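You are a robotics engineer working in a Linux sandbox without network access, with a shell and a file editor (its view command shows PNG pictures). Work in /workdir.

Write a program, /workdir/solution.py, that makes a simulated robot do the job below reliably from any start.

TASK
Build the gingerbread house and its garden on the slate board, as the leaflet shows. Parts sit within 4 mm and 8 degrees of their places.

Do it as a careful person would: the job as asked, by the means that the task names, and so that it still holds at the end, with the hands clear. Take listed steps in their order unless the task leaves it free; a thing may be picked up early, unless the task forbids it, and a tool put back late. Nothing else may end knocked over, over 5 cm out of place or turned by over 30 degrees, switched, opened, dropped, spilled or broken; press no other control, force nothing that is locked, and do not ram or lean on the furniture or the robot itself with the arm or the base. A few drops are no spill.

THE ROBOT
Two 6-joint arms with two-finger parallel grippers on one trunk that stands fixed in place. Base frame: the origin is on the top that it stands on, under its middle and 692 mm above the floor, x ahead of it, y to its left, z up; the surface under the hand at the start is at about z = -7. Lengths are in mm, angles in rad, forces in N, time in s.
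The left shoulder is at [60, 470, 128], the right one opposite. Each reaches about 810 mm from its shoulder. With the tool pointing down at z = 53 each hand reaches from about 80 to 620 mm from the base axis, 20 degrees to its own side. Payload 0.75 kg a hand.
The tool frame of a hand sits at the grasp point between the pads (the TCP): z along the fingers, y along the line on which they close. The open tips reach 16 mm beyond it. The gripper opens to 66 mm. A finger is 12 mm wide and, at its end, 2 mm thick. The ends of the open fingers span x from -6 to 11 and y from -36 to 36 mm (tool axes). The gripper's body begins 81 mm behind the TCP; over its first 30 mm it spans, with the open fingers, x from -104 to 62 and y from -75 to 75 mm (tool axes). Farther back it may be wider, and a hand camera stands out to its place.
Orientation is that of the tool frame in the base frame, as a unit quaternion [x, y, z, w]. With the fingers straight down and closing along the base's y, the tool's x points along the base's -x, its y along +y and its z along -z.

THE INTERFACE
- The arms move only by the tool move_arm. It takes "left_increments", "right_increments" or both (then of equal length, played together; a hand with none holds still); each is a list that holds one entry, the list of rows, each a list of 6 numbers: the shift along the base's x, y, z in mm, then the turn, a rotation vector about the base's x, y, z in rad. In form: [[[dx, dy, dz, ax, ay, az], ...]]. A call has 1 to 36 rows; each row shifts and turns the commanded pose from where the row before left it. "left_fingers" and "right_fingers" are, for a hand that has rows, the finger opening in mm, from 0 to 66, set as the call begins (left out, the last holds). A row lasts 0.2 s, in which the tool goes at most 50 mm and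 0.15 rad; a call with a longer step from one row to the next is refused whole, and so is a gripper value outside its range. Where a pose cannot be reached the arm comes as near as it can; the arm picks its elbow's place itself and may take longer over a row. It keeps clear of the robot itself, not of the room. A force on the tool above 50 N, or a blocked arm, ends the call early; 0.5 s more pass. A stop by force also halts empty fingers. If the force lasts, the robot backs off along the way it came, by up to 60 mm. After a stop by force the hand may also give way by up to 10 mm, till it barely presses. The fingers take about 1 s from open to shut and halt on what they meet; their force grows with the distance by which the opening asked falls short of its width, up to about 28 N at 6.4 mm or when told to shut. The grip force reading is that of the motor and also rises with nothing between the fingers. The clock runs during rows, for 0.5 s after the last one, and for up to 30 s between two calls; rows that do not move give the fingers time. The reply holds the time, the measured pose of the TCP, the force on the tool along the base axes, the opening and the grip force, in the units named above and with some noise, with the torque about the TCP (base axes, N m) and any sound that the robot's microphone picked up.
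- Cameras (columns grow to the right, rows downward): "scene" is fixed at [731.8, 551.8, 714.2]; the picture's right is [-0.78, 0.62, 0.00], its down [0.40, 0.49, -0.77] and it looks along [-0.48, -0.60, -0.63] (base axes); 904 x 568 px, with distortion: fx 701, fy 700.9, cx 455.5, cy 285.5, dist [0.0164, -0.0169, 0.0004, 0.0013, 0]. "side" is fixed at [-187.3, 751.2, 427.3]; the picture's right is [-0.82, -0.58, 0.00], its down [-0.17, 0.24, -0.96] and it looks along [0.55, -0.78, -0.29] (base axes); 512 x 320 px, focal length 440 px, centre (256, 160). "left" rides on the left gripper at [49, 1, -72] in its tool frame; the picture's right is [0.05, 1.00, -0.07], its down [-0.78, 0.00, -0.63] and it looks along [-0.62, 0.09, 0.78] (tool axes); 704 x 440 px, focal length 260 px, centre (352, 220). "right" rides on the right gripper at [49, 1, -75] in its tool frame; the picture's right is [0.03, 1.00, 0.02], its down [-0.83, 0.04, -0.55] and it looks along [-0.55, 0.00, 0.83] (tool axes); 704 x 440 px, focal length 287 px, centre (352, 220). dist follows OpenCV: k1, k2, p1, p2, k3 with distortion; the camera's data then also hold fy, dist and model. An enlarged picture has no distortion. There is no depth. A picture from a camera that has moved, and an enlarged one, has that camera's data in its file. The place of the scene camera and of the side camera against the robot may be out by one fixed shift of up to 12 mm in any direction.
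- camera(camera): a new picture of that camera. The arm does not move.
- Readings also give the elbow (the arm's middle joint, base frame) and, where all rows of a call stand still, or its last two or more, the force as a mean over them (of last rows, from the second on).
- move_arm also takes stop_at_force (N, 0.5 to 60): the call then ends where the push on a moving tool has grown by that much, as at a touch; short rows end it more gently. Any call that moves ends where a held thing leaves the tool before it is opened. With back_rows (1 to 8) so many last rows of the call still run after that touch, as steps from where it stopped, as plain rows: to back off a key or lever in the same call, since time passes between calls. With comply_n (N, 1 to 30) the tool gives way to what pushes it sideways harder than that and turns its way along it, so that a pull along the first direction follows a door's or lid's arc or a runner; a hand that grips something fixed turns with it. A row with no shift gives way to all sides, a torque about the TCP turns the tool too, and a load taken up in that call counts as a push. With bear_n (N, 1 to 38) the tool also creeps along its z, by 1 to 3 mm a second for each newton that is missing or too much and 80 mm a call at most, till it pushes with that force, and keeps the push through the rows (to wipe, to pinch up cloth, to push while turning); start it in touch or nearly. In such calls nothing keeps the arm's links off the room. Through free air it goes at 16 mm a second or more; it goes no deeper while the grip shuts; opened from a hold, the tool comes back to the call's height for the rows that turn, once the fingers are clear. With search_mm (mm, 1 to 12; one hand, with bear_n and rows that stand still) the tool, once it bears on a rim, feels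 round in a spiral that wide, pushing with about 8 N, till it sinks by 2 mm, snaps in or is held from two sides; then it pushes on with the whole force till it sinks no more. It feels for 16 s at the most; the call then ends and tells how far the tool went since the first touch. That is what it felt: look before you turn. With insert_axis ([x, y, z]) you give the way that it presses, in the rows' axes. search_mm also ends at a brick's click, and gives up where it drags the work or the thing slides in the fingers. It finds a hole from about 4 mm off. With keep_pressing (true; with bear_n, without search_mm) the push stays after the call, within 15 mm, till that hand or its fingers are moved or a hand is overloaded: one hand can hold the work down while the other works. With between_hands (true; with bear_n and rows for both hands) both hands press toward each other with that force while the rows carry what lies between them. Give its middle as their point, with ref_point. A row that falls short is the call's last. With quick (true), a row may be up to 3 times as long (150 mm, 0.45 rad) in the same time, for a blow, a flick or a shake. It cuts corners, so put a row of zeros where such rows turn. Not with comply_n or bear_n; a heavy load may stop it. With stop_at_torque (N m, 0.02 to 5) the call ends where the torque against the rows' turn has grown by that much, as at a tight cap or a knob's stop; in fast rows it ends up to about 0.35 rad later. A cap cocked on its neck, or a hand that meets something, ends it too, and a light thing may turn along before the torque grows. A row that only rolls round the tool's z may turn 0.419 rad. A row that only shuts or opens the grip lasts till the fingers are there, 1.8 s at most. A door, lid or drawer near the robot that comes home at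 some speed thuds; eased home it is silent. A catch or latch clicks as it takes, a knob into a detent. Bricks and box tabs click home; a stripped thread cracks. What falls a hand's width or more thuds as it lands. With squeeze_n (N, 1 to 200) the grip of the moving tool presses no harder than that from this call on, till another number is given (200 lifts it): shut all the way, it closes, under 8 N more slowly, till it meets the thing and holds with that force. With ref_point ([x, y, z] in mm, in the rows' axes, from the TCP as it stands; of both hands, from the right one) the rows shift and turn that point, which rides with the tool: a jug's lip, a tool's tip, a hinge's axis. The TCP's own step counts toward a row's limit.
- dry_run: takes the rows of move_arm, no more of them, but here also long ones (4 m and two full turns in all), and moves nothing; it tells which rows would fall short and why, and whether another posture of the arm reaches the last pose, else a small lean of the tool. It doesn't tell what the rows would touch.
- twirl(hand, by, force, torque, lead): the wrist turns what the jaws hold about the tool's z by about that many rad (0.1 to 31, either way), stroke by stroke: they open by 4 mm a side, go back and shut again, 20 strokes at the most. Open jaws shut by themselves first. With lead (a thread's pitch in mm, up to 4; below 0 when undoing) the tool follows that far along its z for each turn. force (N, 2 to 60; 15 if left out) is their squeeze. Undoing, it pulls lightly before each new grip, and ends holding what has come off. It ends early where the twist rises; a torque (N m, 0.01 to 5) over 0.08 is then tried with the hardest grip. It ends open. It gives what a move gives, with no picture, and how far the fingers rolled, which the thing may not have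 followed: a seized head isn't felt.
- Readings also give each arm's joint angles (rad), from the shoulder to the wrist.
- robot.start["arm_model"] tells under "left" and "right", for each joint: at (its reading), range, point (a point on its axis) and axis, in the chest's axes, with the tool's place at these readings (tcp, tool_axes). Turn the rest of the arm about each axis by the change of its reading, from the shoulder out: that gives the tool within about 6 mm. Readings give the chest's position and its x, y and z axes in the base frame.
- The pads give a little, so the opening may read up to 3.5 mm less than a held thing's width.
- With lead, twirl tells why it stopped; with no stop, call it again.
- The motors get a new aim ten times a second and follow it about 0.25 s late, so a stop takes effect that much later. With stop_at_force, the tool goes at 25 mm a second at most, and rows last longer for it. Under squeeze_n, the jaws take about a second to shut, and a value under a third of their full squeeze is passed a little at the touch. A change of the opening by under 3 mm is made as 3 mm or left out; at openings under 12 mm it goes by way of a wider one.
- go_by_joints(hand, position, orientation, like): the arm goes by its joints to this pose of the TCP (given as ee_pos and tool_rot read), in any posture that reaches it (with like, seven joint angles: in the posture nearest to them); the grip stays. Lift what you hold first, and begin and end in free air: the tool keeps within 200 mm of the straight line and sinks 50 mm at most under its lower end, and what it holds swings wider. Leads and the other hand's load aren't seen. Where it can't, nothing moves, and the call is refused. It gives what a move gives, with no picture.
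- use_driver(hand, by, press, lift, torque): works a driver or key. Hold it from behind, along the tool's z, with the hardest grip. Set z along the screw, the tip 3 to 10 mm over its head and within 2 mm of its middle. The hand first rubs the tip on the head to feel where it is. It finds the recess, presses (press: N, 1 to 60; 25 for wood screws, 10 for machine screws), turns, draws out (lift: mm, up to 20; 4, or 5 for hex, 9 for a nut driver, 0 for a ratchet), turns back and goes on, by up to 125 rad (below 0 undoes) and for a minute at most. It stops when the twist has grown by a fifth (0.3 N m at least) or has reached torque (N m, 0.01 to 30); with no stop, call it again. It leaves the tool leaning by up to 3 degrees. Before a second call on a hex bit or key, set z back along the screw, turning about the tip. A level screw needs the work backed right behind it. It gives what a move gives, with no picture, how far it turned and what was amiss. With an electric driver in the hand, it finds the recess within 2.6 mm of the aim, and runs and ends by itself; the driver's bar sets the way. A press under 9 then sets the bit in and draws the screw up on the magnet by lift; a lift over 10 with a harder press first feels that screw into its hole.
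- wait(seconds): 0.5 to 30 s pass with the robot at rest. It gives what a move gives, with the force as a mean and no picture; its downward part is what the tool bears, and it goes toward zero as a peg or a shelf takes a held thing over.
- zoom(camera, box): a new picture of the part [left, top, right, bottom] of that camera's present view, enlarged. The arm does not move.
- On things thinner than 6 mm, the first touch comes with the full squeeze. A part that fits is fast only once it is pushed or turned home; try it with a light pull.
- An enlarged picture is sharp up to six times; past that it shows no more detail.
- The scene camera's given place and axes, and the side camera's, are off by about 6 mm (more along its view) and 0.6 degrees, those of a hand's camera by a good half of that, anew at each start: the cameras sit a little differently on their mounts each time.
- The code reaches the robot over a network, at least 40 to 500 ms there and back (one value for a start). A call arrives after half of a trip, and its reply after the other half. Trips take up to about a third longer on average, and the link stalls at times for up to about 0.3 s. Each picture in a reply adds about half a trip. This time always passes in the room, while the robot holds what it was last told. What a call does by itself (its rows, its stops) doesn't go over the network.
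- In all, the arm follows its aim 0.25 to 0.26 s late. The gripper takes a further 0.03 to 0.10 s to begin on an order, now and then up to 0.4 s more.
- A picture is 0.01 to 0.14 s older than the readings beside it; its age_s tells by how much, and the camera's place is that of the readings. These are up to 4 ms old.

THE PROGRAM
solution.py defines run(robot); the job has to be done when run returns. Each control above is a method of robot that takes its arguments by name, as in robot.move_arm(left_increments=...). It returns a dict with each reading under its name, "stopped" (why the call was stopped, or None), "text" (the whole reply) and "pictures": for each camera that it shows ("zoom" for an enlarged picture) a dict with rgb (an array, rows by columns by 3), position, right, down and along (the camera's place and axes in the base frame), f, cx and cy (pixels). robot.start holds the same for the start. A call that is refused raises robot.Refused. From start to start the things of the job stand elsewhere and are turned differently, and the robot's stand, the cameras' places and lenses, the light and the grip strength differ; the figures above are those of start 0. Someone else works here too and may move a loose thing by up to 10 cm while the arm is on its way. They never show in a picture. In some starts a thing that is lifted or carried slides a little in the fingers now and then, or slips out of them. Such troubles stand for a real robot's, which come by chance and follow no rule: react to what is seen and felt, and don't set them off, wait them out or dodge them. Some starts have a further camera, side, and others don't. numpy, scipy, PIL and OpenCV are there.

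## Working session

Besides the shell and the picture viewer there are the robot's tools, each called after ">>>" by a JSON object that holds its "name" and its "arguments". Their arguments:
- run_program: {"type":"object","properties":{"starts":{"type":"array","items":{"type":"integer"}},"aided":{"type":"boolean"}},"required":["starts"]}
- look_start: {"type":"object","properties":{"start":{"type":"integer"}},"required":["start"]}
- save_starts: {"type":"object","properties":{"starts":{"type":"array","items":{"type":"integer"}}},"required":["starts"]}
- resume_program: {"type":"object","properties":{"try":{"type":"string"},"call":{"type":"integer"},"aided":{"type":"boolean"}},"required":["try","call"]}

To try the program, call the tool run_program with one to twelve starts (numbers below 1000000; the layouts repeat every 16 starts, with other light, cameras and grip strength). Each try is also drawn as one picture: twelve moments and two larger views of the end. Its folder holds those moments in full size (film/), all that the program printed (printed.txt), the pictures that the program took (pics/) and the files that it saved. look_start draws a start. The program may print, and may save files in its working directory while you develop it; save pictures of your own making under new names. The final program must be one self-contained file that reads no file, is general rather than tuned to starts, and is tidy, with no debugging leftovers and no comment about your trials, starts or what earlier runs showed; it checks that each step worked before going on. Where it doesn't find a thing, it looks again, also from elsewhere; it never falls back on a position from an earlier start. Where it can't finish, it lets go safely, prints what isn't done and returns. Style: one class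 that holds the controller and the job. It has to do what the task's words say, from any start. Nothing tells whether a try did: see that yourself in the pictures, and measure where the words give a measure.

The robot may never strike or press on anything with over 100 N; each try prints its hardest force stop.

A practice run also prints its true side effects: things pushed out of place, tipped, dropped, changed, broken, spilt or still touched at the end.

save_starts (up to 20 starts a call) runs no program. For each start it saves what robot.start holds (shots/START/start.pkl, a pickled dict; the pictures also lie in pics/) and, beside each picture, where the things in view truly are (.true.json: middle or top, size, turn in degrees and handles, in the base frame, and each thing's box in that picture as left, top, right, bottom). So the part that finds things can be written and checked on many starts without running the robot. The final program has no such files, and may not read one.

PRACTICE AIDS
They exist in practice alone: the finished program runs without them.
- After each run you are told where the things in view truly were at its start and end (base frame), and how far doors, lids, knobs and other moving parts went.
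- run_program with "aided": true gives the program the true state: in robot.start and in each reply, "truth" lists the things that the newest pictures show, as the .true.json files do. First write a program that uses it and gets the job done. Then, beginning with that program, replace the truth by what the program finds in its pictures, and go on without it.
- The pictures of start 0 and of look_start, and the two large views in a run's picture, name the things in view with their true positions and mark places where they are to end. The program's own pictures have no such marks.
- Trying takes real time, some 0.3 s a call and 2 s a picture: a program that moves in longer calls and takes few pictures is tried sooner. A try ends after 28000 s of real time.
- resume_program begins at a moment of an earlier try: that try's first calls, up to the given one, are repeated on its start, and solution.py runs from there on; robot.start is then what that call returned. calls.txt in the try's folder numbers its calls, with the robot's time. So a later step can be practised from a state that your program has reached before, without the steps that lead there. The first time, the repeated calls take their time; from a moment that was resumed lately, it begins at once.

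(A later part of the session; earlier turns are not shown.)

```bash
cd /workdir && cat src/60_find.py
```

```text
    # ----------------------------------------------------------------------------------------- finding

    def find_board(self, pictures):
        """Finds the board by its clips, and fits the arms' and cameras' errors to where they show."""
        clips = self.board.shape.clips
        matches = [match_clips(picture, clips, self.table + SLAB + 6) for picture in pictures]
        matches = [match for match in matches if match]
        groups = [[b for b in matches if abs(a.place - b.place) < 130 and abs(np.angle(a.factor / b.factor)) < 0.4]
                  for a in matches]
        matches = max(groups, key=lambda group: sum(len(match.found) for match in group), default=[])
        if sum(len(match.found) for match in matches) < 10:
            return False
        place, factor = np.mean([(match.place, match.factor) for match in matches], 0)
        self.put(self.board, shift((place.real, place.imag, self.table)) @ turn(2, np.angle(factor)), ON_TABLE)
        self.loosen(self.board.index, ON_TABLE[1])
        prior = self.state
        for tolerance in (100, 30, 10, 5, 3, 3):
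            tracks = []
            for match in matches:
                picture = match.picture
                picture.pose = self.lens_pose(picture.camera, picture.q)
                points = np.repeat(carry(self.model(self.board), clips[match.found]), 2, 0)
                axes = np.tile(picture.pose[:3, :2].T, (len(match.found), 1))
                track = Record(thing=self.board, picture=picture, points=points,
                               normals=unit(np.cross(axes, points - picture.pose[:3, 3])))
                self.linearise(track)
                track.offsets = dot(np.repeat(match.pixels, 2, 0) - track.pixels, track.across)
                track.weights = 0.25 / (1 + (track.offsets / tolerance) ** 2)
                tracks.append(track)
            self.state, covariance = self.correct(prior, tracks)
        self.covariance = covariance
        self.fuse_each([match.picture for match in matches], [self.board])
        for picture in pictures:
            picture.pose = self.lens_pose(picture.camera, picture.q)
        return True

    def fuse_each(self, pictures, things):
        """Fuses pictures that were taken at different stands of the arms."""
        for picture in pictures:
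            self.fuse([picture], things)
            for arm in self.arms:
                self.forget(arm.index[24:], JOINT_NOISE)

    def unhidden(self, picture):
        """A mask, eight times coarser than the picture, of where no arm is in the way."""
        if not hasattr(picture, "clear"):
            pixels = np.stack(np.meshgrid(*(np.arange(0, n + 8, 8) for n in picture.size)), -1)
            rays = np.insert((pixels - picture.centre) / picture.f, 2, 1, axis=-1).reshape(-1, 3)
            hidden = self.behind_robot(picture.pose[:3, 3], carry(picture.pose, 3000 * rays), picture.stands)
            picture.clear = ~ndimage.binary_dilation(hidden.reshape(pixels.shape[:2]))
        return picture.clear

    def level_map(self, pictures, images, cell, height):
        """The mean of the images over a level grid at this height, from those pictures that see it."""
        points, total, count = map_points(cell, self.table + height), 0.1, 0.4
        for picture, image in zip(pictures, images):
            pixels, depth = project(picture, points)
            seen = in_frame(picture, pixels, depth, 1) & pick(self.unhidden(picture), pixels / 8)
            total, count = total + seen * pick(image, pixels), count + seen
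        return (total / count).astype(np.float32)

    def likely_poses(self, layers, cell, reach, turns, count):
        """The level poses at which templates fit their maps best. Each layer is a map and a function that
        gives the signed distance of points (x, y) from the thing's section at that height."""
        span = np.arange(-(reach // cell), reach // cell + 1) * cell
        grid = np.stack(np.meshgrid(span, span, indexing="ij"), -1)
        scores = []
        for yaw in turns:
            score = 0
            for image, section in layers:
                distance = section(grid @ turn(2, yaw)[:2, :2])
                inside, around = distance <= 0, (distance > 3) & (distance < 18)
                kernel = inside / max(inside.sum(), 1) - 0.6 * around / around.sum()
                score = score + cv2.filter2D(image, -1, kernel.astype(np.float32), borderType=cv2.BORDER_CONSTANT)
            scores.append(score / len(layers))
        scores = np.array(scores)
        peaks = np.argwhere((scores == ndimage.maximum_filter(scores, (5, 9, 9), mode="wrap")) & (scores > 0.25))
        peaks = peaks[np.argsort(-scores[tuple(peaks.T)])[:count]]
        return [(scores[k, i, j], shift((*(MAP_LOW + (i * cell, j * cell)), self.table)) @ turn(2, turns[k]))
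                for k, i, j in peaks]

    def find_rack(self, rack, pictures):
        """Finds a rack as a brown oblong of its size; whatever stands in it moves with it."""
        half = rack.shape.high[:2] * self.scale
        images = [cv2.morphologyEx(brownness(picture, 0.3), cv2.MORPH_CLOSE, np.ones((7, 7))) for picture in pictures]
        layers = [(self.level_map(pictures, images, 5, height * self.scale) ** 2, lambda xy: (np.abs(xy) - half).max(-1))
                  for height in (3, RACK_TOP)]
        before = self.pose(rack) if self.riders(rack) else None
        others = [self.middle(other) for other in self.racks if other is not rack and self.knows(other)]
        results = []
        for fit, pose in self.likely_poses(layers, 5, 175, np.arange(36) * np.pi / 36, 8):
            if any(length(pose[:3, 3] - other) < 110 for other in others) or len(results) == 3:
                continue
            if before is not None and pose[:3, 0] @ before[:3, 0] < 0:
                pose = pose @ turn(2, np.pi)
            self.put(rack, pose, ON_TABLE)
            motion, score = self.search([rack] + self.riders(rack), self.best_views(pictures, rack, 5), pose,
                                        (16, 16, 0, 0, 0, 0.1), 800)
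            results.append((score + fit, score, motion @ pose))
        _, score, pose = max(results, key=lambda result: result[0], default=(0, 0, before))
        if pose is not None:
            self.put(rack, pose, ON_TABLE)
        return score > 0.2

    def knows(self, thing):
        return among(thing, self.things)

    def best_views(self, pictures, thing, count):
        """Those of the pictures that show the most of the thing."""
        points = carry(self.model(thing), self.random.uniform(thing.shape.low, thing.shape.high, (60, 3)))

        def worth(picture):
            pixels, depth = project(picture, points)
            seen = in_frame(picture, pixels, depth) & pick(self.unhidden(picture), pixels / 8)
            return (seen * np.minimum(picture.f / np.maximum(depth, 50), 1.5)).mean()
        return [picture for picture in sorted(pictures, key=worth, reverse=True)[:count] if worth(picture) > 0.1]

    def read_rack(self, rack, parts, pictures):
        """Works out which of the parts stands in which slot of the rack, and where along it. Gives the
        lead of that reading over the next best one."""
        slots = [self.pose(rack) @ self.sized(shift((0, y, RACK_FLOOR))) for y in rack.shape.slots]
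        kinds = sorted({part.kind for part in parts})
        standing_in = {}
        for _ in range(3):
            scores, poses = np.zeros((len(slots), len(parts))), {}
            for (i, base), kind in itertools.product(enumerate(slots), kinds):
                things, self.trial.shape = self.things, self.shapes[kind]
                self.things = [thing for thing in things if thing is not standing_in.get(i)
                               and (standing_in or thing.on is not rack)]
                self.put(self.trial, base, IN_SLOT)
                tracks = [track for picture in pictures for track in self.outlines(picture, [self.trial], 400)]
                self.things = things
                offsets = np.arange(-30, 30.1, 0.75)
                tries = base @ shift(np.outer(offsets, X))
                fits = self.outline_scores(tracks, tries @ inverse(base), 1.3) - 0.25 * np.abs(offsets)
                poses[i, kind] = tries[fits.argmax()]
                scores[i, [part.kind == kind for part in parts]] = fits.max() - 0.35 * sum(len(t.cues) for t in tracks)
            rows, columns = linear_sum_assignment(-scores)
            settled = all(i in standing_in and standing_in[i].kind == parts[j].kind for i, j in zip(rows, columns))
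            standing_in = {i: parts[j] for i, j in zip(rows, columns)}
            for i, part in standing_in.items():
                self.put(part, poses[i, part.kind], IN_SLOT, on=rack)
            if settled:
                break
        return min(scores[i, j] + scores[k, m] - scores[i, m] - scores[k, j] for (i, j), (k, m)
                   in itertools.combinations(zip(rows, columns), 2) if parts[j].kind != parts[m].kind)

    def find_candy(self, pictures):
        """Finds the candy stick as a strip of red and white stripes."""
        candy, half = self.candy, np.array([62, 5]) * self.scale
        images = [stripiness(picture) for picture in pictures]
        results = []
        for lift in (0, 8, 18, 28):
            layer = self.level_map(pictures, images, 4, lift + CANDY_RADIUS), lambda xy: (np.abs(xy) - half).max(-1)
            for fit, pose in self.likely_poses([layer], 4, 88, np.arange(36) * np.pi / 36, 1):
                propped = self.gap_around(candy, pose) < 0
                if propped or not lift:
                    results.append((fit, shift(lift * Z) @ pose, PROPPED if propped else LYING))
        if not results:
            return False
        _, pose, play = max(results, key=lambda result: result[0])
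        pivot = candy.shape.middle * self.scale
        self.put(candy, pose, play, pivot=pivot)
        views = self.best_views(pictures, candy, 6)
        motion, score = self.search([candy], views, pose @ shift(pivot), play[1])
        self.put(candy, motion @ pose, play, pivot=pivot)
        self.fuse_each(views, [candy])
        self.dbg = [round(float(r[0]), 2) for r in results], round(float(score), 2)
        return score > 0.3

    def gap_around(self, part, pose):
        """How far the part at this pose would keep from the other known things."""
        centres = carry(pose, part.shape.rim[:, :3] * self.scale)
        return min((shape_distance(thing.shape, carry(inverse(self.model(thing)), centres)) - part.shape.rim[:, 3]).min()
                   for thing in self.things if thing is not part)

    def known_mask(self, picture):
        """The pixels that known things take up."""
        mask = np.zeros(picture.size[::-1], np.uint8)
        for thing in self.things:
            pixels, depth = project(picture, carry(self.model(thing), thing.shape.edges[:, 0]))
            if (depth > 30).any():
                cv2.fillConvexPoly(mask, cv2.convexHull(pixels[depth > 30].astype(np.int32)), 1)
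        return cv2.dilate(mask, np.ones((9, 9))) > 0

    def find_leaflet(self, pictures):
        """Finds the leaflet on its stand by its grid of dark prints: its place, turn, lean and size."""
        self.remove(self.leaflet)
        around = np.array([(0, 0, 0), (-50, 0, -22), (50, 0, -22), (-48, 0, 24), (0, 0, -42)])
        spots = (np.array(PRINTS)[:, None] + around).reshape(-1, 3)
        shades = [np.where(self.known_mask(picture), np.nan, cv2.GaussianBlur(picture.tones[..., 1], (0, 0), 3.5))
                  for picture in pictures]
        tries = self.random.uniform((300, -600, self.table, -2.5, 0.4, 0.93), (760, 600, self.table, -0.65, 0.4, 1.1), (60000, 6))
        for share in np.geomspace(1, 0.15, 14):
            poses = shift(tries[:, :3]) @ turn(2, tries[:, 3]) @ turn(0, -tries[:, 4])
            points, scores = carry(poses, spots * tries[:, 5, None, None]), np.zeros(len(tries))
            for picture, shade in zip(pictures, shades):
                near = np.flatnonzero(in_frame(picture, *project(picture, points[:, ::3 * len(around)])).any(1))
                pixels, depth = project(picture, points[near].reshape(-1, len(PRINTS), len(around), 3))
                seen = (in_frame(picture, pixels, depth) & pick(self.unhidden(picture), pixels / 8)).all(-1)
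                light = pick(shade, pixels)
                darker = (light[..., 1:].min(-1) + light[..., 1:].mean(-1)) / 2 - light[..., 0]
                scores[near] += np.nansum(seen * np.clip(np.tanh(darker) - 0.2, -0.3, 1), 1)
            best = tries[np.argsort(-scores)[:int(100 * share ** 2) + 8]]
            noise = self.random.normal(size=(25 * len(best), 6)) * (18, 18, 0, 0.08, 0.05, 0.04) * share
            tries = np.r_[best, np.repeat(best, 25, 0) + noise]
        self.leaflet.matched, self.leaflet.fit = scores.max(), best[0]
        if scores.max() > 6:
            self.leaflet.shape = leaflet_shape(best[0, 4], best[0, 5] / self.scale)
            self.put(self.leaflet, shift(best[0, :3]) @ turn(2, best[0, 3]), ON_TABLE)

    def find_rest(self, pictures):
        """Finds the small wooden rest that came with the candy stick."""
        self.remove(self.rest)
        half = self.rest.shape.high[:2] * self.scale - 2
        images = [brownness(picture, 0.3) * ~self.known_mask(picture) for picture in pictures]
        low = self.level_map(pictures, images, 4, 8) - self.level_map(pictures, images, 4, 70)
        for fit, pose in self.likely_poses([(low, lambda xy: (np.abs(xy) - half).max(-1))], 4, 68, np.arange(24) * np.pi / 24, 1):
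            if fit > 0.42:
                self.put(self.rest, pose, ON_TABLE)

    def map_room(self, pictures):
        """Maps whatever else stands on the table: that is where the ground is neither bare nor under a known
        thing. The wary map takes all of it to be tall; the lean one leaves out what the cameras see through."""
        ground = map_points(ROOM_CELL, self.table)
        heights = (np.arange(60) + 0.5) * ROOM_CELL
        cells = (ground[:, :, None] + np.outer(heights[heights < TALLEST], Z)).astype(np.float32)
        apart = np.full(ground.shape[:2], np.inf)
        for thing in self.things:
            local = carry(inverse(self.model(thing)), ground + Z * (self.middle(thing)[2] - self.table))
            apart = np.minimum(apart, np.maximum(thing.shape.low - local, local - thing.shape.high).max(-1))
        plain, empty = np.zeros((2,) + cells.shape[:3])
        for picture in pictures:
            patches, known = bare_patches(picture), self.known_mask(picture)
            pixels, depth = project(picture, ground[(apart > 12) & (apart < 36)])
            of_table = np.bincount(pick(patches, pixels[in_frame(picture, pixels, depth)]), minlength=patches.max() + 1) > 25
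            pixels, depth = project(picture, cells)
            seen = in_frame(picture, pixels, depth, 1) & pick(self.unhidden(picture), pixels / 8)
            plain += seen * pick(np.where(known, 0.3, np.where(patches > 0, 1, -0.4)), pixels)
            empty += seen * pick(np.where(known, 0.5, np.where(of_table[patches] & (patches > 0), 1, -0.25)), pixels)
        plates = (ground[..., 0] < 180) & (np.abs(ground[..., 1]) > 325)
        post = length(ground[..., :2] - (-7, 0)) < 56
        unknown = (apart > 14) & ~ndimage.binary_dilation(plates | post, iterations=4)
        footing = ndimage.binary_opening((plain[..., :3].mean(-1) < 0) & unknown, np.ones((3, 3)))
        footing = ndimage.binary_dilation(footing, iterations=2) & unknown
        filled = ndimage.binary_opening(footing[..., None] & (empty < 0.2), np.ones((2, 2, 2)))
        rooted = ndimage.binary_propagation(filled & (cells[..., 2] < 40), mask=ndimage.binary_dilation(filled, iterations=2))
        pole = length(ground[..., None, :2] - np.outer(10 - 0.266 * heights, X[:2])) < 22
        self.rooms, self.skylines = [], []
        for skyline in (footing * TALLEST, ((filled & rooted) * (cells[..., 2] - self.table)).max(-1), 0):
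            skyline = skyline + 10.0 * plates + 105.0 * post
            skyline[:, [0, -1]] = np.inf
            self.skylines.append(skyline)
            distances = ndimage.distance_transform_edt((heights > skyline[..., None]) & ~pole)
            self.rooms.append((distances.astype(np.float32) - 0.5) * ROOM_CELL)
        self.room = self.rooms[0]
```

```bash
cd /workdir && cat src/70_move.py src/80_plan.py
```

```text
    # ------------------------------------------------------------------------------------------ moving

    def aim(self, arm, q, effort):
        """The command that holds these joint readings with this effort, but for the arm's own lead."""
        return self.as_read(arm, q + np.clip(effort, -joint_slack(q), joint_slack(q)) - SAG * joint_loads(q))

    def rows_for(self, arm, way):
        """The rows that lead through these joint readings, with each joint's friction taken up."""
        rows, sense = [], np.zeros(6)
        for before, q in zip([arm.q, *way], way):
            sense = np.clip(sense + (q - before) / 0.002, -1, 1)
            aim = self.aim(arm, q, sense * joint_slack(q))
            aim = shift(aim[:3, 3]) @ twist(arm.lead) @ shift(-aim[:3, 3]) @ aim
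            row = step_between(arm.command, aim)
            count = int(max(length(row[:3]) / 49, length(row[3:]) / 0.149)) + 1
            rows += [row / count] * count
            arm.command = aim
            arm.lead_doubt += length((q - before) * JOINT_REACH) / 250
        return np.array(rows)

    def play(self, moves, touching=False, **options):
        """Runs the rows of one arm or of both together. Unless it may be touching something, an arm learns
        how far its command has to lead it. Raises RuntimeError if an arm was stopped."""
        count = max(len(rows) for _, rows in moves)
        padded = {arm.name + "_increments": np.pad(rows, ((0, count - len(rows)), (0, 0))) for arm, rows in moves}
        for first in range(0, count, 36):
            reply = self.robot.move_arm(**{key: [rows[first:first + 36].tolist()] for key, rows in padded.items()}, **options)
            halted = reply["stopped"] or "out of reach" in reply["text"]
            if halted:
                break
        for arm in self.arms:
            self.read(arm, reply)
        for arm, _ in moves:
            self.forget(arm.index[24:], JOINT_NOISE)
            if halted:
                arm.command, arm.lead_doubt = self.as_read(arm, arm.q), 100.0
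            if halted or not (touching or self.pressure(arm) > TOUCH):
                arm.lead_doubt /= arm.lead_doubt + 1
                arm.lead += arm.lead_doubt * (step_between(self.aim(arm, arm.q, arm.effort), arm.command) - arm.lead)
        if halted:
            raise RuntimeError("an arm was stopped: %s" % (reply["stopped"] or "out of reach"))
        if not touching and any(self.pressure(arm) > 2.5 * TOUCH for arm, _ in moves):
            raise RuntimeError("an arm came down on something")

    def lever(self, arm):
        return length(link_frames(arm.q)[5, :2, 3])

    def pressure(self, arm):
        """How hard the hand presses down, from the shoulder's torque beyond its friction."""
        return (arm.effort - joint_slack(arm.q))[1] * STIFFNESS[1] * 1000 / self.lever(arm)

    def set_fingers(self, arm, opening):
        """Opens the fingers so far, or at 0 shuts them gently, and waits till they are at rest."""
        for _ in range(4):
            gap = arm.gap
            if abs(gap - opening) > 2:
                self.play([(arm, np.zeros((1, 6)))], True, squeeze_n=200 if gap > 13 < opening else SQUEEZE,
                          **{arm.name + "_fingers": opening})
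            if abs(arm.gap - gap) < 1:
                break

    def paced(self, arm, nodes, pace=42.0):
        """Joint readings along straight lines through the nodes, a row apart, with a soft start and end."""
        fine = np.concatenate([np.linspace(a, b, 40) for a, b in zip([arm.q, *nodes], nodes)])
        poses = self.as_read(arm, fine)
        steps = step_between(poses[:-1], poses[1:])
        gone = np.r_[0, np.cumsum(np.maximum(length(steps[:, :3]) / pace, length(steps[:, 3:]) / 0.145) + 1e-9)]
        ramp = np.arange(1, int(gone[-1]) + 4) / 3
        marks = np.cumsum(np.minimum(np.minimum(ramp, ramp[::-1]), 1))
        return np.stack([np.interp(marks / marks[-1] * gone[-1], gone, joint) for joint in fine.T], -1)

    def steer(self, arm, tool, touching=False):
        """Moves the tool straight towards this true pose; gives what is left of the way."""
        start = self.tool(arm)
        step = step_between(start, tool)
        count = int(max(length(step[:3]) / 7, length(step[3:]) / 0.08)) + 1
        way = self.joints_for(arm, blend(start, tool, np.arange(count + 1) / count))
        self.play([(arm, self.rows_for(arm, way[1:] + arm.q - way[0]))], touching)
        return step_between(self.tool(arm), tool)

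    def settle(self, arm, tool, tolerance, touching=False):
        """Steers the tool until it is within the tolerances along its own x, y and z, or bears on something."""
        for _ in range(4):
            left = step_between(self.tool(arm), tool)
            there = (np.abs(left[:3] @ tool[:3, :3]) < tolerance).all() and length(left[3:]) < 0.015
            if there or self.pressure(arm) > TOUCH:
                break
            self.steer(arm, tool, touching)

    def lower(self, arm, tool_at, start, end, boldness=1.0):
        """Lowers the tool from level to level, by strides that are harmless for the arm's stiffness at this
        reach. Tells whether it got to the end without being held up."""
        stride = boldness * np.clip(self.lever(arm) ** 2 / 50e3, 1.8, 3.6)
        for level in np.linspace(start, end, int(max(start - end, 0) / stride) + 2)[1:]:
            if all(self.pressure_after(arm, tool_at(level)) > 6.4 for _ in range(2)):
                return False
        return True

    def pressure_after(self, arm, tool):
        """Steers the tool; gives how hard it then presses, with each mm that it stays too high counted as 2 N."""
        return -2 * self.steer(arm, tool, True)[2] + self.pressure(arm)

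    # --------------------------------------------------------------------------------------- clearances

    def hand_balls(self, gap, part=None, seat=None):
        """Balls that fill the fingers, and outline the part that they hold at this seat."""
        balls = finger_balls(gap)
        if part is None:
            return balls
        rim = carry(seat, part.shape.rim[:, :3] * self.scale)
        load = np.concatenate([rim, np.broadcast_to(part.shape.rim[:, 3:], rim.shape[:-1] + (1,))], -1)
        return np.concatenate([np.broadcast_to(balls, rim.shape[:-2] + balls.shape), load], -2)

    def body(self, arm, q, hand=None):
        """The centres and radii of balls that fill the arm at these joint readings; its hand is as it is
        now unless other balls are given for it."""
        if hand is None:
            hand = self.hand_balls(arm.gap, arm.held, arm.held and inverse(self.tool(arm)) @ self.pose(arm.held))
        links = self.links(arm, q)
        frames = links[:, LINK_BALLS[:, 0].astype(int)]
        centres = (frames[..., :3, :3] @ LINK_BALLS[:, 1:4, None])[..., 0] + frames[..., :3, 3]
        radii = np.r_[LINK_BALLS[:, 4] + 3, hand.reshape(-1, *hand.shape[-2:])[0, :, 3]]
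        return np.concatenate([centres, carry(links[:, 5], hand[..., :3])], 1), radii

    def room_at(self, points):
        """How far the points are from what the map holds."""
        cells = (points - np.r_[MAP_LOW, self.table + ROOM_CELL / 2]) / ROOM_CELL
        return ndimage.map_coordinates(self.room, np.moveaxis(cells, -1, 0), order=1, mode="nearest")

    def clearance(self, arm, q, hand=None, spared=(), alone=False):
        """How far the arm keeps from everything but the spared things, at each of these joint readings.
        Unless it is alone, that includes the other arm and the postures which that arm has claimed."""
        centres, radii = self.body(arm, q, hand)
        free = np.minimum(centres[..., 2] - self.table, self.room_at(centres))
        own = length(centres[:, FIRST_HAND:, None] - centres[:, None, :FIRST_FOREARM]) - radii[:FIRST_FOREARM]
        free[:, FIRST_HAND:] = np.minimum(free[:, FIRST_HAND:], own.min(-1))
        for thing in self.things:
            if thing.arm is None and not among(thing, spared):
                near = length(centres - self.middle(thing)) - radii < length(thing.shape.high - thing.shape.middle) + 50
                local = carry(inverse(self.model(thing)), centres[near])
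                free[near] = np.minimum(free[near], shape_distance(thing.shape, local) * self.scale)
        if not alone:
            other = self.other(arm)
            stands, widths = self.body(other, np.r_[[other.q], other.claim])
            for stand in stands:
                free = np.minimum(free, (cdist(centres.reshape(-1, 3), stand) - widths).min(1).reshape(free.shape))
        return np.minimum((free - radii)[:, FIRST_MOVING:].min(1), 45)

    def high_postures(self, arm, count):
        """Random joint readings with the hand well above the table."""
        places = self.random.uniform((150, -120, 190), (480, 520, 360), (count, 3)) * (1, arm.side, 1)
        outward = np.arctan2(places[:, 1] - arm.shoulder[1, 3], places[:, 0] - arm.shoulder[0, 3])
        lean, roll = self.random.uniform((0, -2.6), (1.0, 2.6), (count, 2)).T
        q = self.joints_for(arm, shift(places) @ turn(2, outward) @ turn(1, np.pi - lean) @ turn(2, roll))
        return q[joint_room(q) > 0.05]

    def route(self, arm, goal, alone=False, care=0.75):
        """The corners of a clear path to these joint readings, or None."""
        ends = np.array([arm.q, goal])
        tools = self.links(arm, ends)[:, 5]
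        near = [shift(up * Z) @ tools @ shift(-back * Z) for up in (0, 30, 70, 120, 180) for back in (0, 40, 90)][1:]
        near = np.r_[self.joints_for(arm, np.concatenate(near)), ends - (0, 0.2, 0, 0, 0, 0), ends - (0, 0.4, 0, 0, 0, 0)]
        far = self.high_postures(arm, 40)
        far[::2, 5] = ends[:, 5].mean()
        nodes = np.r_[ends, near[joint_room(near) > 0], far[joint_room(far) > 0]]
        free = self.clearance(arm, nodes, alone=alone)
        kept = (free > min(free[:2].min() + 2, BERTH) * care / 0.75) | (np.arange(len(nodes)) < 2)
        nodes, free = nodes[kept], free[kept]
        spans = cdist(nodes * JOINT_REACH, nodes * JOINT_REACH)
        costs, checked = spans + 25, set()
        for _ in range(150):
            before = dijkstra(costs, indices=0, return_predecessors=True)[1]
            if before[1] < 0:
                break
            path = [1]
            while path[0]:
                path.insert(0, before[path[0]])
            for a, b in set(zip(path, path[1:])) - checked:
                shares = np.linspace(0, 1, int(spans[a, b] / 12) + 3)
                way = nodes[a] + np.outer(shares, nodes[b] - nodes[a])
                needed = np.minimum(free[a] + 0.06 * spans[a, b] * shares, free[b] + 0.06 * spans[a, b] * shares[::-1])
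                if joint_room(way).min() < min(0, joint_room(ends).min()) or (
                        self.clearance(arm, way, alone=alone) < np.minimum(care * needed - 1, BERTH))[1:-1].any():
                    costs[a, b] = costs[b, a] = np.inf
                    break
                checked.add((a, b))
            else:
                return nodes[path[1:]]
        return self.route(arm, goal, alone, care / 2) if care > 0.5 else None

    def travel(self, arm, *goals, meeting=False):
        """Takes the arm to the first of these joint readings that it can get to. Unless they are to meet,
        the other arm makes way if it has to."""
        for goal in goals:
            if meeting or self.clearance(arm, goal[None]) > min(self.clearance(arm, goal[None], alone=True) - 1, BERTH):
                nodes = self.route(arm, goal)
                if nodes is not None:
                    break
        else:
            nodes = None if meeting else self.route(arm, goals[0], alone=True)
            if nodes is None:
                raise RuntimeError("no clear way for the %s arm" % arm.name)
            self.make_way(self.other(arm), self.paced(arm, nodes)[::-2])
        self.play([(arm, self.rows_for(arm, self.paced(arm, nodes)))])

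    def approach(self, arm, tools, meeting=False):
        """Takes the tool to the first of these poses, with the other arm clear of all of them."""
        postures = self.joints_for(arm, np.array(tools))
        other, arm.claim = self.other(arm), postures
        crowded = self.clearance(other, other.q[None]) < min(self.clearance(other, other.q[None], alone=True) - 1, BERTH)
        arm.claim = postures[:0]
        if crowded and not meeting:
            self.make_way(other, postures)
        self.travel(arm, postures[0], meeting=meeting)
        return postures

    def make_way(self, arm, postures):
        """Moves the arm clear of these postures of the other one."""
        other = self.other(arm)
        claim, other.claim = other.claim, np.r_[other.claim, postures]
        spots = np.r_[[arm.q], self.high_postures(arm, 200)]
        costs = length((spots - arm.q) * JOINT_REACH) - 30 * self.clearance(arm, spots)
        other.claim = claim[:0]
        nodes = next((nodes for nodes in (self.route(arm, spot) for spot in spots[np.argsort(costs)[:4]])
                      if nodes is not None), None)
        other.claim = claim
        if nodes is None:
            raise RuntimeError("the %s arm can't make way" % arm.name)
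        if length(nodes[-1] - arm.q):
            self.play([(arm, self.rows_for(arm, self.paced(arm, nodes)))])

    # ---------------------------------------------------------------------------------------- planning

    def grips(self, shape):
        """The ways to hold a part: the tool's poses in its frame, their costs, and which pairs leave room
        for both hands at once. The second half are the first ones turned about the part's upright axis."""
        if not hasattr(shape, "grips"):
            pads, leans = np.insert(shape.holds, 1, 0, axis=1) * self.scale, np.radians(np.arange(-90, 91, 10))
            poses = (shift(pads)[:, None] @ turn(1, np.pi + leans) @ shift(-PAD)).reshape(-1, 4, 4)
            costs = (np.abs(pads[:, :1]) / 70 + 0.5 * leans ** 2).ravel()
            outline = carry(inverse(poses), shape.edges[:, 0] * self.scale) - PAD
            depth = (-outline[..., 2] * (np.abs(outline[..., 0]) < 9)).max(1)
            fit = (depth < STANDOFF - 16) & (outline[..., 2].min(1) > -62)
            poses = np.r_[poses[fit], turn(2, np.pi) @ poses[fit]]
            hands = carry(poses, rim_balls(np.array(HAND_OUTLINE), 0, 30)[:, :3])
            apart = np.array([polygon_distance(self.hand_outline, carry(back, hands)).min(1) for back in inverse(poses)])
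            shape.grips = Record(poses=poses, costs=np.tile(costs[fit], 2), apart=np.minimum(apart, apart.T))
        return shape.grips

    def strain(self, arm, tools, hand, spared=(), least=1.0):
        """The cost of going through tool poses, given by stage and by candidate: infinite where one is out of
        reach or leaves less than the least clearance, and raised where it comes near to that."""
        q = self.joints_for(arm, tools)
        room, costs = joint_room(q).min(0), np.full(tools.shape[1], np.inf)
        fit = (room > 0) & (np.ptp(q, axis=0).max(-1) < 1.5)
        if fit.any():
            hand = hand[fit] if hand.ndim == 3 else hand
            free = np.min([self.clearance(arm, stage[fit], hand, spared, alone=True) for stage in q], 0)
            costs[fit] = np.where(free > least, 2 * np.exp((least - free) / (3 + least)), np.inf)
        return costs + 1.5 * np.exp(-np.abs(room) / 0.1) + np.exp((0.36 - q[..., 2].min(0)) / 0.2)

    def pick_costs(self, arm, part):
        """For each grip, the cost of taking the part with it; a part in a hand has only the grip that it is in."""
        tools = self.pose(part) @ self.grips(part.shape).poses
        if part.arm:
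            misses = length(step_between(tools, self.tool(arm)) * (1, 1, 1, 60, 60, 60))
            return np.where((misses == misses.min()) & (part.arm is arm), 0, np.inf)
        top = self.lift_height(part)
        stages = [tools @ shift(-back * Z) for back in (0, 18, STANDOFF)] + [shift(up * Z) @ tools for up in (top / 2, top)]
        return self.strain(arm, np.array(stages), finger_balls(self.opening(part)), [part])

    def lift_height(self, part):
        return max(part.place.gates if part.place else (), default=12) * self.scale + 24

    def opening(self, part):
        return OPENING + (part.shape.high[1] - THICK / 2) * 2

    def site(self, place):
        return self.pose(place.on) @ self.sized(place.pose) if place.on else place.pose

    def place_costs(self, arm, place, part):
        """For each grip, the cost of setting the part down with it, and where against the place it is let go."""
        grips = self.grips(part.shape).poses
        costs, ends = np.full(len(grips), np.inf), np.tile(np.eye(4), (len(grips), 1, 1))
        for rank, end in enumerate(RELEASES.get(place.kind, [np.eye(4)])):
            tools = self.site(place) @ end @ grips
            top = max(place.gates, default=0) * self.scale + 28 - end[2, 3]
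            stages = [tools @ shift(-back * Z) for back in (0, 18, STANDOFF)] + [shift(up * Z) @ tools for up in (top / 2, top)]
            cost = self.strain(arm, np.array(stages), finger_balls(self.opening(part) - 7), [part]) + 0.25 * rank
            ends[cost < costs], costs = end, np.minimum(cost, costs)
        return costs, ends

    def plan(self, place, part):
        """The cheapest way of the part to its place, as a cost, a chain of (arm, grip) with a handover between
        each two, and the pose against the place at which the part is let go."""
        grips = self.grips(part.shape)
        count = len(grips.poses)
        busy = np.array([[np.inf if arm.held and arm.held is not part else 0] for arm in self.arms])
        costs, ends = map(np.array, zip(*(self.place_costs(arm, place, part) for arm in self.arms)))
        turned = np.roll(costs, count // 2, 1)
        ends = np.where((turned < costs)[..., None, None], np.roll(ends, count // 2, 1) @ turn(2, np.pi), ends)
        handover = np.where(grips.apart > 5, 2.2 + 2 * np.exp((5 - grips.apart) / 4), np.inf)
        ahead = [np.minimum(costs, turned) + grips.costs + busy]  # by the count of handovers still to come
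        for _ in range(2):
            ahead.append((handover + ahead[-1][::-1, None]).min(-1) + 0.6 * grips.costs + busy)
        total = np.array(ahead) + [self.pick_costs(arm, part) for arm in self.arms]
        left, side, grip = np.unravel_index(total.argmin(), total.shape)
        chain = [(self.arms[side], grip)]
        for later in ahead[:left][::-1]:
            side = 1 - side
            grip = (handover[grip] + later[side]).argmin()
            chain.append((self.arms[side], grip))
        return Record(cost=total.min(), place=place, part=part, chain=chain, end=ends[side, grip])

    def meeting(self, giver, grip):
        """The giver's joint readings at which the other hand can take its part with this grip."""
        part, taker = giver.held, self.other(giver)
        held = inverse(self.pose(part)) @ self.tool(giver)
        down, across = unit(held[:3, 2] + grip[:3, 2]), unit(grip[:3, 2] - held[:3, 2]) * giver.side
        middle = shift((held[:3, 3] + grip[:3, 3]) / 2)
        middle[:3, :3] = np.c_[np.cross(down, across), across, -down]
        spots = self.random.uniform((190, -120, 170, -0.5, -1.2, -0.7), (460, 120, 330, 0.5, 0.4, 0.7), (400, 6))
        poses = twist(spots) @ inverse(middle)
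        costs = self.strain(giver, np.array([poses @ held, poses @ held @ shift(-STANDOFF * Z)]),
                            self.hand_balls(OPENING, part, inverse(held)), least=12)
        costs += self.strain(taker, np.array([poses @ grip, poses @ grip @ shift(-STANDOFF * Z)]),
                             finger_balls(OPENING), least=12)
        if not np.isfinite(costs.min()):
            raise RuntimeError("no room to hand the %s over" % part.kind)
        return self.joints_for(giver, poses[(costs + 0.4 * np.abs(spots[:, 4])).argmin()] @ held)

    def viewpoint(self, arm, points, facing, groups, taken=()):
        """The few joint readings from which the arm's camera best sees each group of things about these points.
        It should look along the direction facing, or against it, and not as in the pictures already taken."""
        camera, middle = self.cameras[arm.name], points.mean(0)
        nearest = 140 + 0.7 * length(points - middle).max()
        heading, dip, roll, distance = self.random.uniform((-np.pi, 0.2, -np.pi, nearest), (np.pi, 1.4, np.pi, 520), (4000, 4)).T
        rays = shift(middle) @ turn(2, heading) @ turn(1, np.pi / 2 + dip) @ shift(-np.outer(distance, Z))
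        q = self.joints_for(arm, rays @ turn(2, roll) @ turn(0, -0.25) @ inverse(camera.mount))
        worth = (2 * np.minimum(np.abs(rays[:, :3, 2] @ facing), 0.7) - distance / 250
                 - length((q - arm.q) * JOINT_REACH) / 900)
        for picture in taken:
            worth -= np.exp(-length(unit(middle - picture.pose[:3, 3]) - rays[:, :3, 2]) / 0.4)
        best = np.flatnonzero(joint_room(q) > 0.05)
        best = best[np.argsort(-worth[best])[:250]]
        best = best[self.clearance(arm, q[best], finger_balls(WIDE)) > 22][:36:3]
        if not len(best):
            raise RuntimeError("no view for the %s hand" % arm.name)
        other = self.other(arm)
        for i in best:
            view = Record(pose=self.lens_pose(camera, q[i]), f=camera.f * 2, centre=camera.centre * 2, size=camera.size * 2,
                          stands=[(arm, q[i], WIDE), (other, other.q, other.gap)])
            for group in groups:
                shown = [track.points for track in self.outlines(view, group)] + [np.zeros((0, 3))]
                worth[i] += np.log(8 + (cdist(np.concatenate(shown), points).min(1) < 40).sum())
        return q[best[np.argsort(-worth[best])[:4]]]
```

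```bash
cd /workdir && cat src/85_look.py src/90_job.py
```

```text
    # ----------------------------------------------------------------------------------------- looking

    def overview(self):
        """Takes both hands along their stations over the table and gives the pictures."""
        pictures = []
        for x, y, z, heading, lean, roll in STATIONS:
            goals = []
            for arm in self.arms:
                angles = np.radians((heading * arm.side, 180 + lean, roll * arm.side)) + self.random.normal(size=3) * 0.04
                tool = shift((x, y * arm.side, z)) @ turn(2, angles[0]) @ turn(1, angles[1]) @ turn(0, angles[2])
                goals.append((arm, solve_joints(inverse(arm.shoulder) @ tool)))
            if self.rooms and (not pictures or any(arm.held for arm in self.arms)):
                for arm, goal in goals:
                    if self.clearance(arm, goal[None], alone=True) > BERTH:
                        self.travel(arm, goal)
                    if not arm.held:
                        self.set_fingers(arm, WIDE)
            else:
                self.play([(arm, self.rows_for(arm, self.paced(arm, [goal]))) for arm, goal in goals])
            pictures += [self.snap(arm.name) for arm in self.arms]
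        return pictures + [self.snap("scene")]

    def survey(self):
        """Finds the board, the racks, all parts and whatever stands in the way."""
        pictures = self.overview()
        if not self.find_board(pictures):
            raise RuntimeError("the board was not found")
        for rack in self.racks:
            if not self.find_rack(rack, pictures):
                raise RuntimeError("the %s was not found" % rack.kind)
        self.fuse_each(pictures, [self.board] + self.racks)
        unread = [rack for rack in self.racks if not rack.studied]
        for rack in unread:
            self.read_rack(rack, rack.stock, self.best_views(pictures, rack, 4))
        if not (self.candy.arm or self.in_place(self.candy) or self.find_candy(pictures)):
            self.remove(self.candy)
        self.find_leaflet(pictures)
        self.find_rest(pictures)
        self.map_room(pictures)
        for rack in unread:
            self.study_rack(rack)
        self.surveyed = True

    def outline_points(self, thing):
        return carry(self.model(thing), thing.shape.edges[::max(1, len(thing.shape.edges) // 60), 0])

    def study_rack(self, rack):
        """Takes close views of a rack until it is sure which part stands in which slot."""
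        arm, pictures, things = self.arms[int(self.middle(rack)[1] < 0)], [], [rack] + rack.stock
        while len(pictures) < 4:
            points = np.concatenate([self.outline_points(thing) for thing in things])
            self.travel(arm, *self.viewpoint(arm, points, self.pose(rack)[:3, 1] * 1.4, [rack.stock], pictures))
            pictures.append(self.snap(arm.name, points))
            self.fuse(pictures[-1:], [rack, self.board])
            if len(pictures) > 1 and self.read_rack(rack, rack.stock, pictures) > 60:
                break
        self.fuse_each(pictures, things)
        for part in rack.stock:
            part.slot = Record(kind="slot", on=rack, pose=shift(part.seat[:3, 3] * (0, 1, 1)), gates=(RACK_TOP - RACK_FLOOR,), play=IN_SLOT)
        rack.studied = True

    def seen(self, *things):
        """Whether the last look recognised these things, taken together."""
        shown = sum(thing.shown for thing in things)
        return shown >= 12 and self.matches(things) > 0.42 * shown

    def matches(self, things):
        return sum(thing.shown * thing.matched for thing in things)

    def look(self, names, points):
        """Fits the things about these points to new pictures. One that matches poorly is searched for."""
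        pictures = [picture for picture in (self.snap(name, points) for name in names) if picture]
        things = [thing for thing in self.things if thing.shape.stuff.any()
                  and shape_distance(thing.shape, carry(inverse(self.model(thing)), points)).min() < 60]
        for thing in self.things:
            thing.shown = 0
        before = self.state, self.covariance
        self.fuse(pictures, things)
        for thing in sorted(things, key=lambda thing: bool(thing.on)):
            group = [thing] + self.riders(thing)
            shown, matches, seat = sum(other.shown for other in group), self.matches(things), thing.seat
            if shown - self.matches(group) < max(18, 0.2 * shown):
                continue
            frame = self.pose(thing) @ shift(thing.pivot)
            motion, score = self.search(group, pictures, frame, thing.play[1])
            if score < max(self.search(group, pictures, frame, np.zeros(6), 10)[1] + 0.12, 0.3):
                continue
            after = self.state, self.covariance, [(other.shown, other.matched) for other in things]
            thing.seat = seat @ twist(self.state[thing.index]) @ inverse(frame) @ motion @ frame
            self.state, self.covariance = moved = before[0].copy(), before[1].copy()
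            self.forget(thing.index, np.maximum(thing.play[0], thing.play[1] / 12))
            self.fuse(pictures, things)
            shown = sum(other.shown for other in group)
            if self.matches(things) - matches > max(18, 0.18 * shown) and self.matches(group) > 0.6 * shown:
                before = moved
            else:
                thing.seat, self.state, self.covariance = seat, *after[:2]
                for other, result in zip(things, after[2]):
                    other.shown, other.matched = result
        return pictures

    def examine(self, arm, points, facing, groups, helpers=(), pictures=None):
        """Looks from up to three new places, until each group of things has been recognised."""
        pictures = [] if pictures is None else pictures
        for _ in range(3):
            self.travel(arm, *self.viewpoint(arm, points, facing, groups, pictures))
            self.set_fingers(arm, WIDE)
            pictures += self.look([arm.name, *helpers], points)
            if all(self.seen(*group) for group in groups):
                return True
        return False

    def misfit(self, part, pose):
        """How far the part is from this pose, either way round, in units of what is allowed."""
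        middle = shift(part.shape.middle * self.scale)
        steps = step_between(pose @ turn(2, np.array([0, np.pi])) @ middle, self.pose(part) @ middle)
        if part is self.candy:
            steps[:, 3:] = np.cross(pose[:3, 0], self.pose(part)[:3, 0])
        return max(length(steps[0, :3]) / 4, length(steps[:, 3:]).min() / np.radians(8))

    def in_place(self, part):
        return among(part.place, self.places) and not part.astray

    def doubtful(self):
        """The parts that count as placed, but no longer seem to sit well."""
        return [part for part in self.parts if self.in_place(part) and not self.covered(part)
                and self.misfit(part, self.site(part.place)) > 0.75]

    def covered(self, part):
        """Whether a part of a later step sits on this one."""
        later = [other for other in self.parts if self.in_place(other) and other.place.step > part.place.step]
        return any(shape_distance(part.shape, carry(inverse(self.model(part)) @ self.model(other), other.shape.edges[:, 0])).min() < 3
                   for other in later)

    def inspect(self, part):
        """Looks afresh from two sides how a placed part sits."""
        site, place = self.site(part.place), part.place
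        self.put(part, site, IN_PLACE, on=place.on)
        self.loosen(part.index, 2 * IN_PLACE[0])
        part.place, pictures = place, []
        arm = min(self.arms, key=lambda arm: (bool(arm.held), length(self.tool(arm)[:3, 3] - site[:3, 3])))
        if sum(self.examine(arm, self.outline_points(part), site[:3, 1], [[part]], ["scene"], pictures) for _ in range(2)):
            part.astray = self.misfit(part, site) > 0.75
        else:
            self.remove(part)

    # ----------------------------------------------------------------------------------------- the job

    def grasp(self, arm, part, grip):
        """Takes hold of the part, where it stands or from the other hand."""
        def tool_at(back):
            return self.pose(part) @ grip @ shift(-back * Z)

        if not self.examine(arm, self.outline_points(part), self.pose(part)[:3, 1], [[part]]):
            self.surveyed = False
            raise RuntimeError("the %s is not where it was" % part.kind)
        self.set_fingers(arm, self.opening(part))
        self.approach(arm, [tool_at(STANDOFF), tool_at(0), shift(self.lift_height(part) * Z) @ tool_at(0)], bool(part.arm))
        self.look([arm.name], self.outline_points(part))
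        company = [part.on] + self.riders(part.on) if part.on else []
        if not (self.seen(part) or self.seen(*company)) or self.miss(arm, tool_at(STANDOFF)) > 25:
            raise RuntimeError("the %s has been moved" % part.kind)
        self.steer(arm, tool_at(STANDOFF - 10))
        self.settle(arm, tool_at(STANDOFF - 12), (4, 2, 6))
        self.steer(arm, tool_at(8))
        if part is self.candy:
            self.settle(arm, tool_at(5), (2, 1.2, 1.5))
            if not self.lower(arm, tool_at, 5, 0):
                self.steer(arm, self.tool(arm) @ shift(-Z), True)
        else:
            self.settle(arm, tool_at(0), (2, 0.8, 1.5))
            if self.miss(arm, tool_at(0)) > 5:
                raise RuntimeError("the fingers did not get round the %s" % part.kind)
        self.set_fingers(arm, 0)
        if abs(arm.gap - 2 * part.shape.high[1] * self.scale) > 3.5:
            raise RuntimeError("the fingers missed the %s" % part.kind)
        giver, holder, lifted = part.arm, part.on, shift(self.lift_height(part) * Z) @ self.tool(arm)
        pivot = carry(inverse(self.pose(part)) @ self.tool(arm), PAD) * (1, 0, 1)
        slip = step_between(np.eye(4), shift(-pivot) @ grip @ inverse(self.tool(arm)) @ self.pose(part) @ shift(pivot))
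        pose = self.tool(arm) @ inverse(grip) @ shift(pivot) @ twist(slip * (1, 0, 1, 0, 1, 0)) @ shift(-pivot)
        self.put(part, pose, IN_HAND, arm=arm, pivot=pivot)
        if giver:
            self.withdraw(giver, part)
        else:
            self.steer(arm, shift(6 * Z) @ self.tool(arm), True)
            self.steer(arm, lifted)
        if holder:
            self.loosen(holder.index, 3 * NUDGED)

    def miss(self, arm, tool):
        return length(step_between(self.tool(arm), tool)[:3])

    def withdraw(self, arm, part):
        self.set_fingers(arm, self.opening(part) - 4)
        start = self.tool(arm)
        for back in (8, STANDOFF):
            self.steer(arm, start @ shift(-back * Z))

    def set_down(self, arm, place, end):
        """Guides the held part into its place by sight, lets go of it there and looks how it sits."""
        part, watcher = arm.held, self.other(arm)
        groups = [[part], [place.on] + self.riders(place.on)] if place.on else [[part]]
        gates = [gate * self.scale - end[2, 3] for gate in place.gates] or [4]

        def tool_at(level):
            return shift(level * Z) @ self.site(place) @ end @ inverse(self.pose(part)) @ self.tool(arm)

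        def height():
            return self.middle(part)[2] - carry(self.site(place) @ end, part.shape.middle * self.scale)[2]

        def scene():
            points = self.outline_points(part)
            return np.r_[points, carry(self.site(place) @ inverse(self.pose(part)), points)]

        def check():
            self.loosen(part.index, IN_HAND[0] / 3)
            self.look([watcher.name, arm.name], scene())
            if not all(self.seen(*group) for group in groups) or self.miss(arm, tool_at(height())) > 15:
                raise RuntimeError("the %s or its place has moved" % part.kind)

        arm.claim = self.approach(arm, [tool_at(gates[0] + 26), tool_at(gates[0] / 2), tool_at(0), tool_at(0) @ shift(-STANDOFF * Z)])
        if watcher.held:
            check()
        elif not self.examine(watcher, scene(), self.site(place)[:3, 1], groups, [arm.name, "scene"]):
            self.surveyed = self.seen(*groups[-1])
            raise RuntimeError("the %s and its place were not both seen" % part.kind)
        arm.claim = arm.claim[:0]
        if self.miss(arm, tool_at(gates[0] + 26)) > 25:
            raise RuntimeError("the %s or its place has moved" % part.kind)
        self.steer(arm, tool_at(gates[0] + 17))
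        self.steer(arm, tool_at(gates[0] + 10))
        for gate, floor in zip(gates, [gate + 8 for gate in gates[1:]] + [3]):
            for attempt in range(4):
                self.steer(arm, tool_at(gate + 4), gate < gates[0])
                check()
                if attempt and self.doubtful():
                    raise RuntimeError("a part that was in its place has shifted")
                self.settle(arm, tool_at(gate + 3), (1.5, 1, 2.5), gate < gates[0])
                if self.lower(arm, tool_at, gate + 1, max(gate - 6, 1)):
                    break
                for thing in groups[-1]:
                    self.loosen(thing.index, thing.play[0] / 2 * self.seen(thing))
            else:
                raise RuntimeError("the %s did not go in" % part.kind)
            if gate - 8 > floor and not self.lower(arm, tool_at, gate - 6, floor, 2.5):
                raise RuntimeError("the %s stuck" % part.kind)
        for _ in range(3):
            self.lower(arm, tool_at, height(), 0)
            check()
            if height() < 1.5:
                break
        if height() > 3.5:
            raise RuntimeError("the %s did not go all the way down" % part.kind)
        self.put(part, self.site(place), place.play, on=place.on)
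        part.place, part.astray = place, False
        self.withdraw(arm, part)
        self.loosen(groups[-1][0].index, NUDGED)
        self.look([watcher.name, arm.name], scene())
        if self.in_place(part) and (part.shown < 40 or part.matched < 0.6):
            self.inspect(part)

    def carry_out(self, plan):
        grips = self.grips(plan.part.shape)
        for arm, grip in plan.chain:
            plan.grip = grip
            if plan.part.arm is self.other(arm):
                self.travel(plan.part.arm, self.meeting(plan.part.arm, grips.poses[grip]))
            if plan.part.arm is not arm:
                self.grasp(arm, plan.part, grips.poses[grip])
        self.set_down(plan.part.arm, plan.place, plan.end)

    def open_places(self):
        filled = [part.place for part in self.parts if self.in_place(part)]
        return [place for place in self.places if not among(place, filled)]

    def due_places(self):
        """The open places of the leaflet's first step that isn't done."""
        waiting = self.open_places()
        return [place for place in waiting if place.step == waiting[0].step]

    def places_aside(self, part):
        """Where the part can be put out of the way: its slot in the rack, or for the candy the bare table."""
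        if part is not self.candy:
            return [part.slot]
        spots = twist(self.random.uniform((120, -480, self.table, 0, 0, -1.6), (480, 480, self.table, 0, 0, 1.6), (300, 6)))
        spots = [spot for spot in spots if self.room_at(carry(spot, part.shape.rim[:, :3])).min() > 45
                 and self.gap_around(part, spot) > 35]
        spots.sort(key=lambda spot: length(spot[:3, 3] - self.middle(part)))
        return [Record(kind="table", on=None, pose=spot, gates=(), play=LYING) for spot in spots[:4]]

    def wanted_moves(self):
        """Lists of (place, part) to choose the next move from, the most urgent list first."""
        due = self.due_places()
        if due[0].kind != self.candy.kind and self.knows(self.candy) and (self.candy.arm or any(
                shape_distance(self.shapes[place.kind], carry(inverse(self.site(place)), self.outline_points(self.candy))).min() < 20
                for place in due)):
            yield [(place, self.candy) for place in self.places_aside(self.candy)]
        free = [part for part in self.parts if self.knows(part) and not self.in_place(part)]
        moves = [(place, part) for place in due for part in free if place.kind == part.kind]
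        yield [(place, part) for place, part in moves if part.place is place]
        moves = [(place, part) for place, part in moves if not among(place, [other.place for other in free])]
        yield [(place, part) for place, part in moves if part.arm]
        yield [(place, part) for part in free if part.arm for place in self.places_aside(part)]
        yield moves

    def next_plan(self):
        for moves in self.wanted_moves():
            for self.room in self.rooms:
                plan = min((self.plan(*move) for move in moves), key=lambda plan: plan.cost, default=None)
                if plan and np.isfinite(plan.cost):
                    return plan
        self.room, self.surveyed = self.rooms[0], False
        raise RuntimeError("no %s can be got at" % self.due_places()[0].kind)

    def back_off(self):
        """Takes both hands clear of whatever they are at, and notes a part that has left the fingers."""
        for arm in self.arms:
            arm.claim = arm.claim[:0]
            if arm.held and arm.gap < 2.5:
                self.remove(arm.held)
            if not arm.held and arm.gap < OPENING - 5:
                self.set_fingers(arm, OPENING)
        for arm in sorted(self.arms, key=lambda arm: bool(arm.held)) if self.rooms else ():
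            start = self.tool(arm)
            for way in (6, 20, 45, 70, 95, 120):
                goal = shift(way * Z) @ start if arm.held else start @ shift(-way * Z)
                if self.clearance(arm, arm.q[None]) > 12 or joint_room(self.joints_for(arm, goal)) < -0.05:
                    break
                self.steer(arm, goal, way < 10)

    def build(self):
        """Works through the leaflet; after a trouble it backs off and goes on from what it then finds."""
        troubles, shaken = 0, False
        for _ in range(60):
            plan = None
            try:
                if shaken:
                    self.back_off()
                if troubles > 15:
                    return
                if not self.surveyed:
                    self.survey()
                for part in self.doubtful():
                    self.inspect(part)
                if not self.open_places():
                    return
                plan = self.next_plan()
                self.carry_out(plan)
                shaken = False
            except (RuntimeError, self.robot.Refused) as trouble:
                print("Trouble: %s" % trouble)
                troubles, shaken = troubles + 1, True
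                if plan:
                    self.grips(plan.part.shape).costs[plan.grip] += 0.4

    def finish(self):
        """Puts down whatever is still held and takes the hands clear of the work."""
        for arm in self.arms if self.rooms else ():
            try:
                if arm.held:
                    self.carry_out(min((self.plan(place, arm.held) for place in self.places_aside(arm.held)),
                                       key=lambda plan: plan.cost))
                self.travel(arm, self.joints_for(arm, shift((260, 330 * arm.side, 310)) @ turn(1, np.pi)))
            except (RuntimeError, self.robot.Refused) as trouble:
                print("Trouble: %s" % trouble)
        missing = [place.kind for place in self.open_places()]
        print("Not done: " + ", ".join(missing) if missing else "All parts are in their places.")


def run(robot):
    builder = Builder(robot)
    builder.build()
    builder.finish()
```

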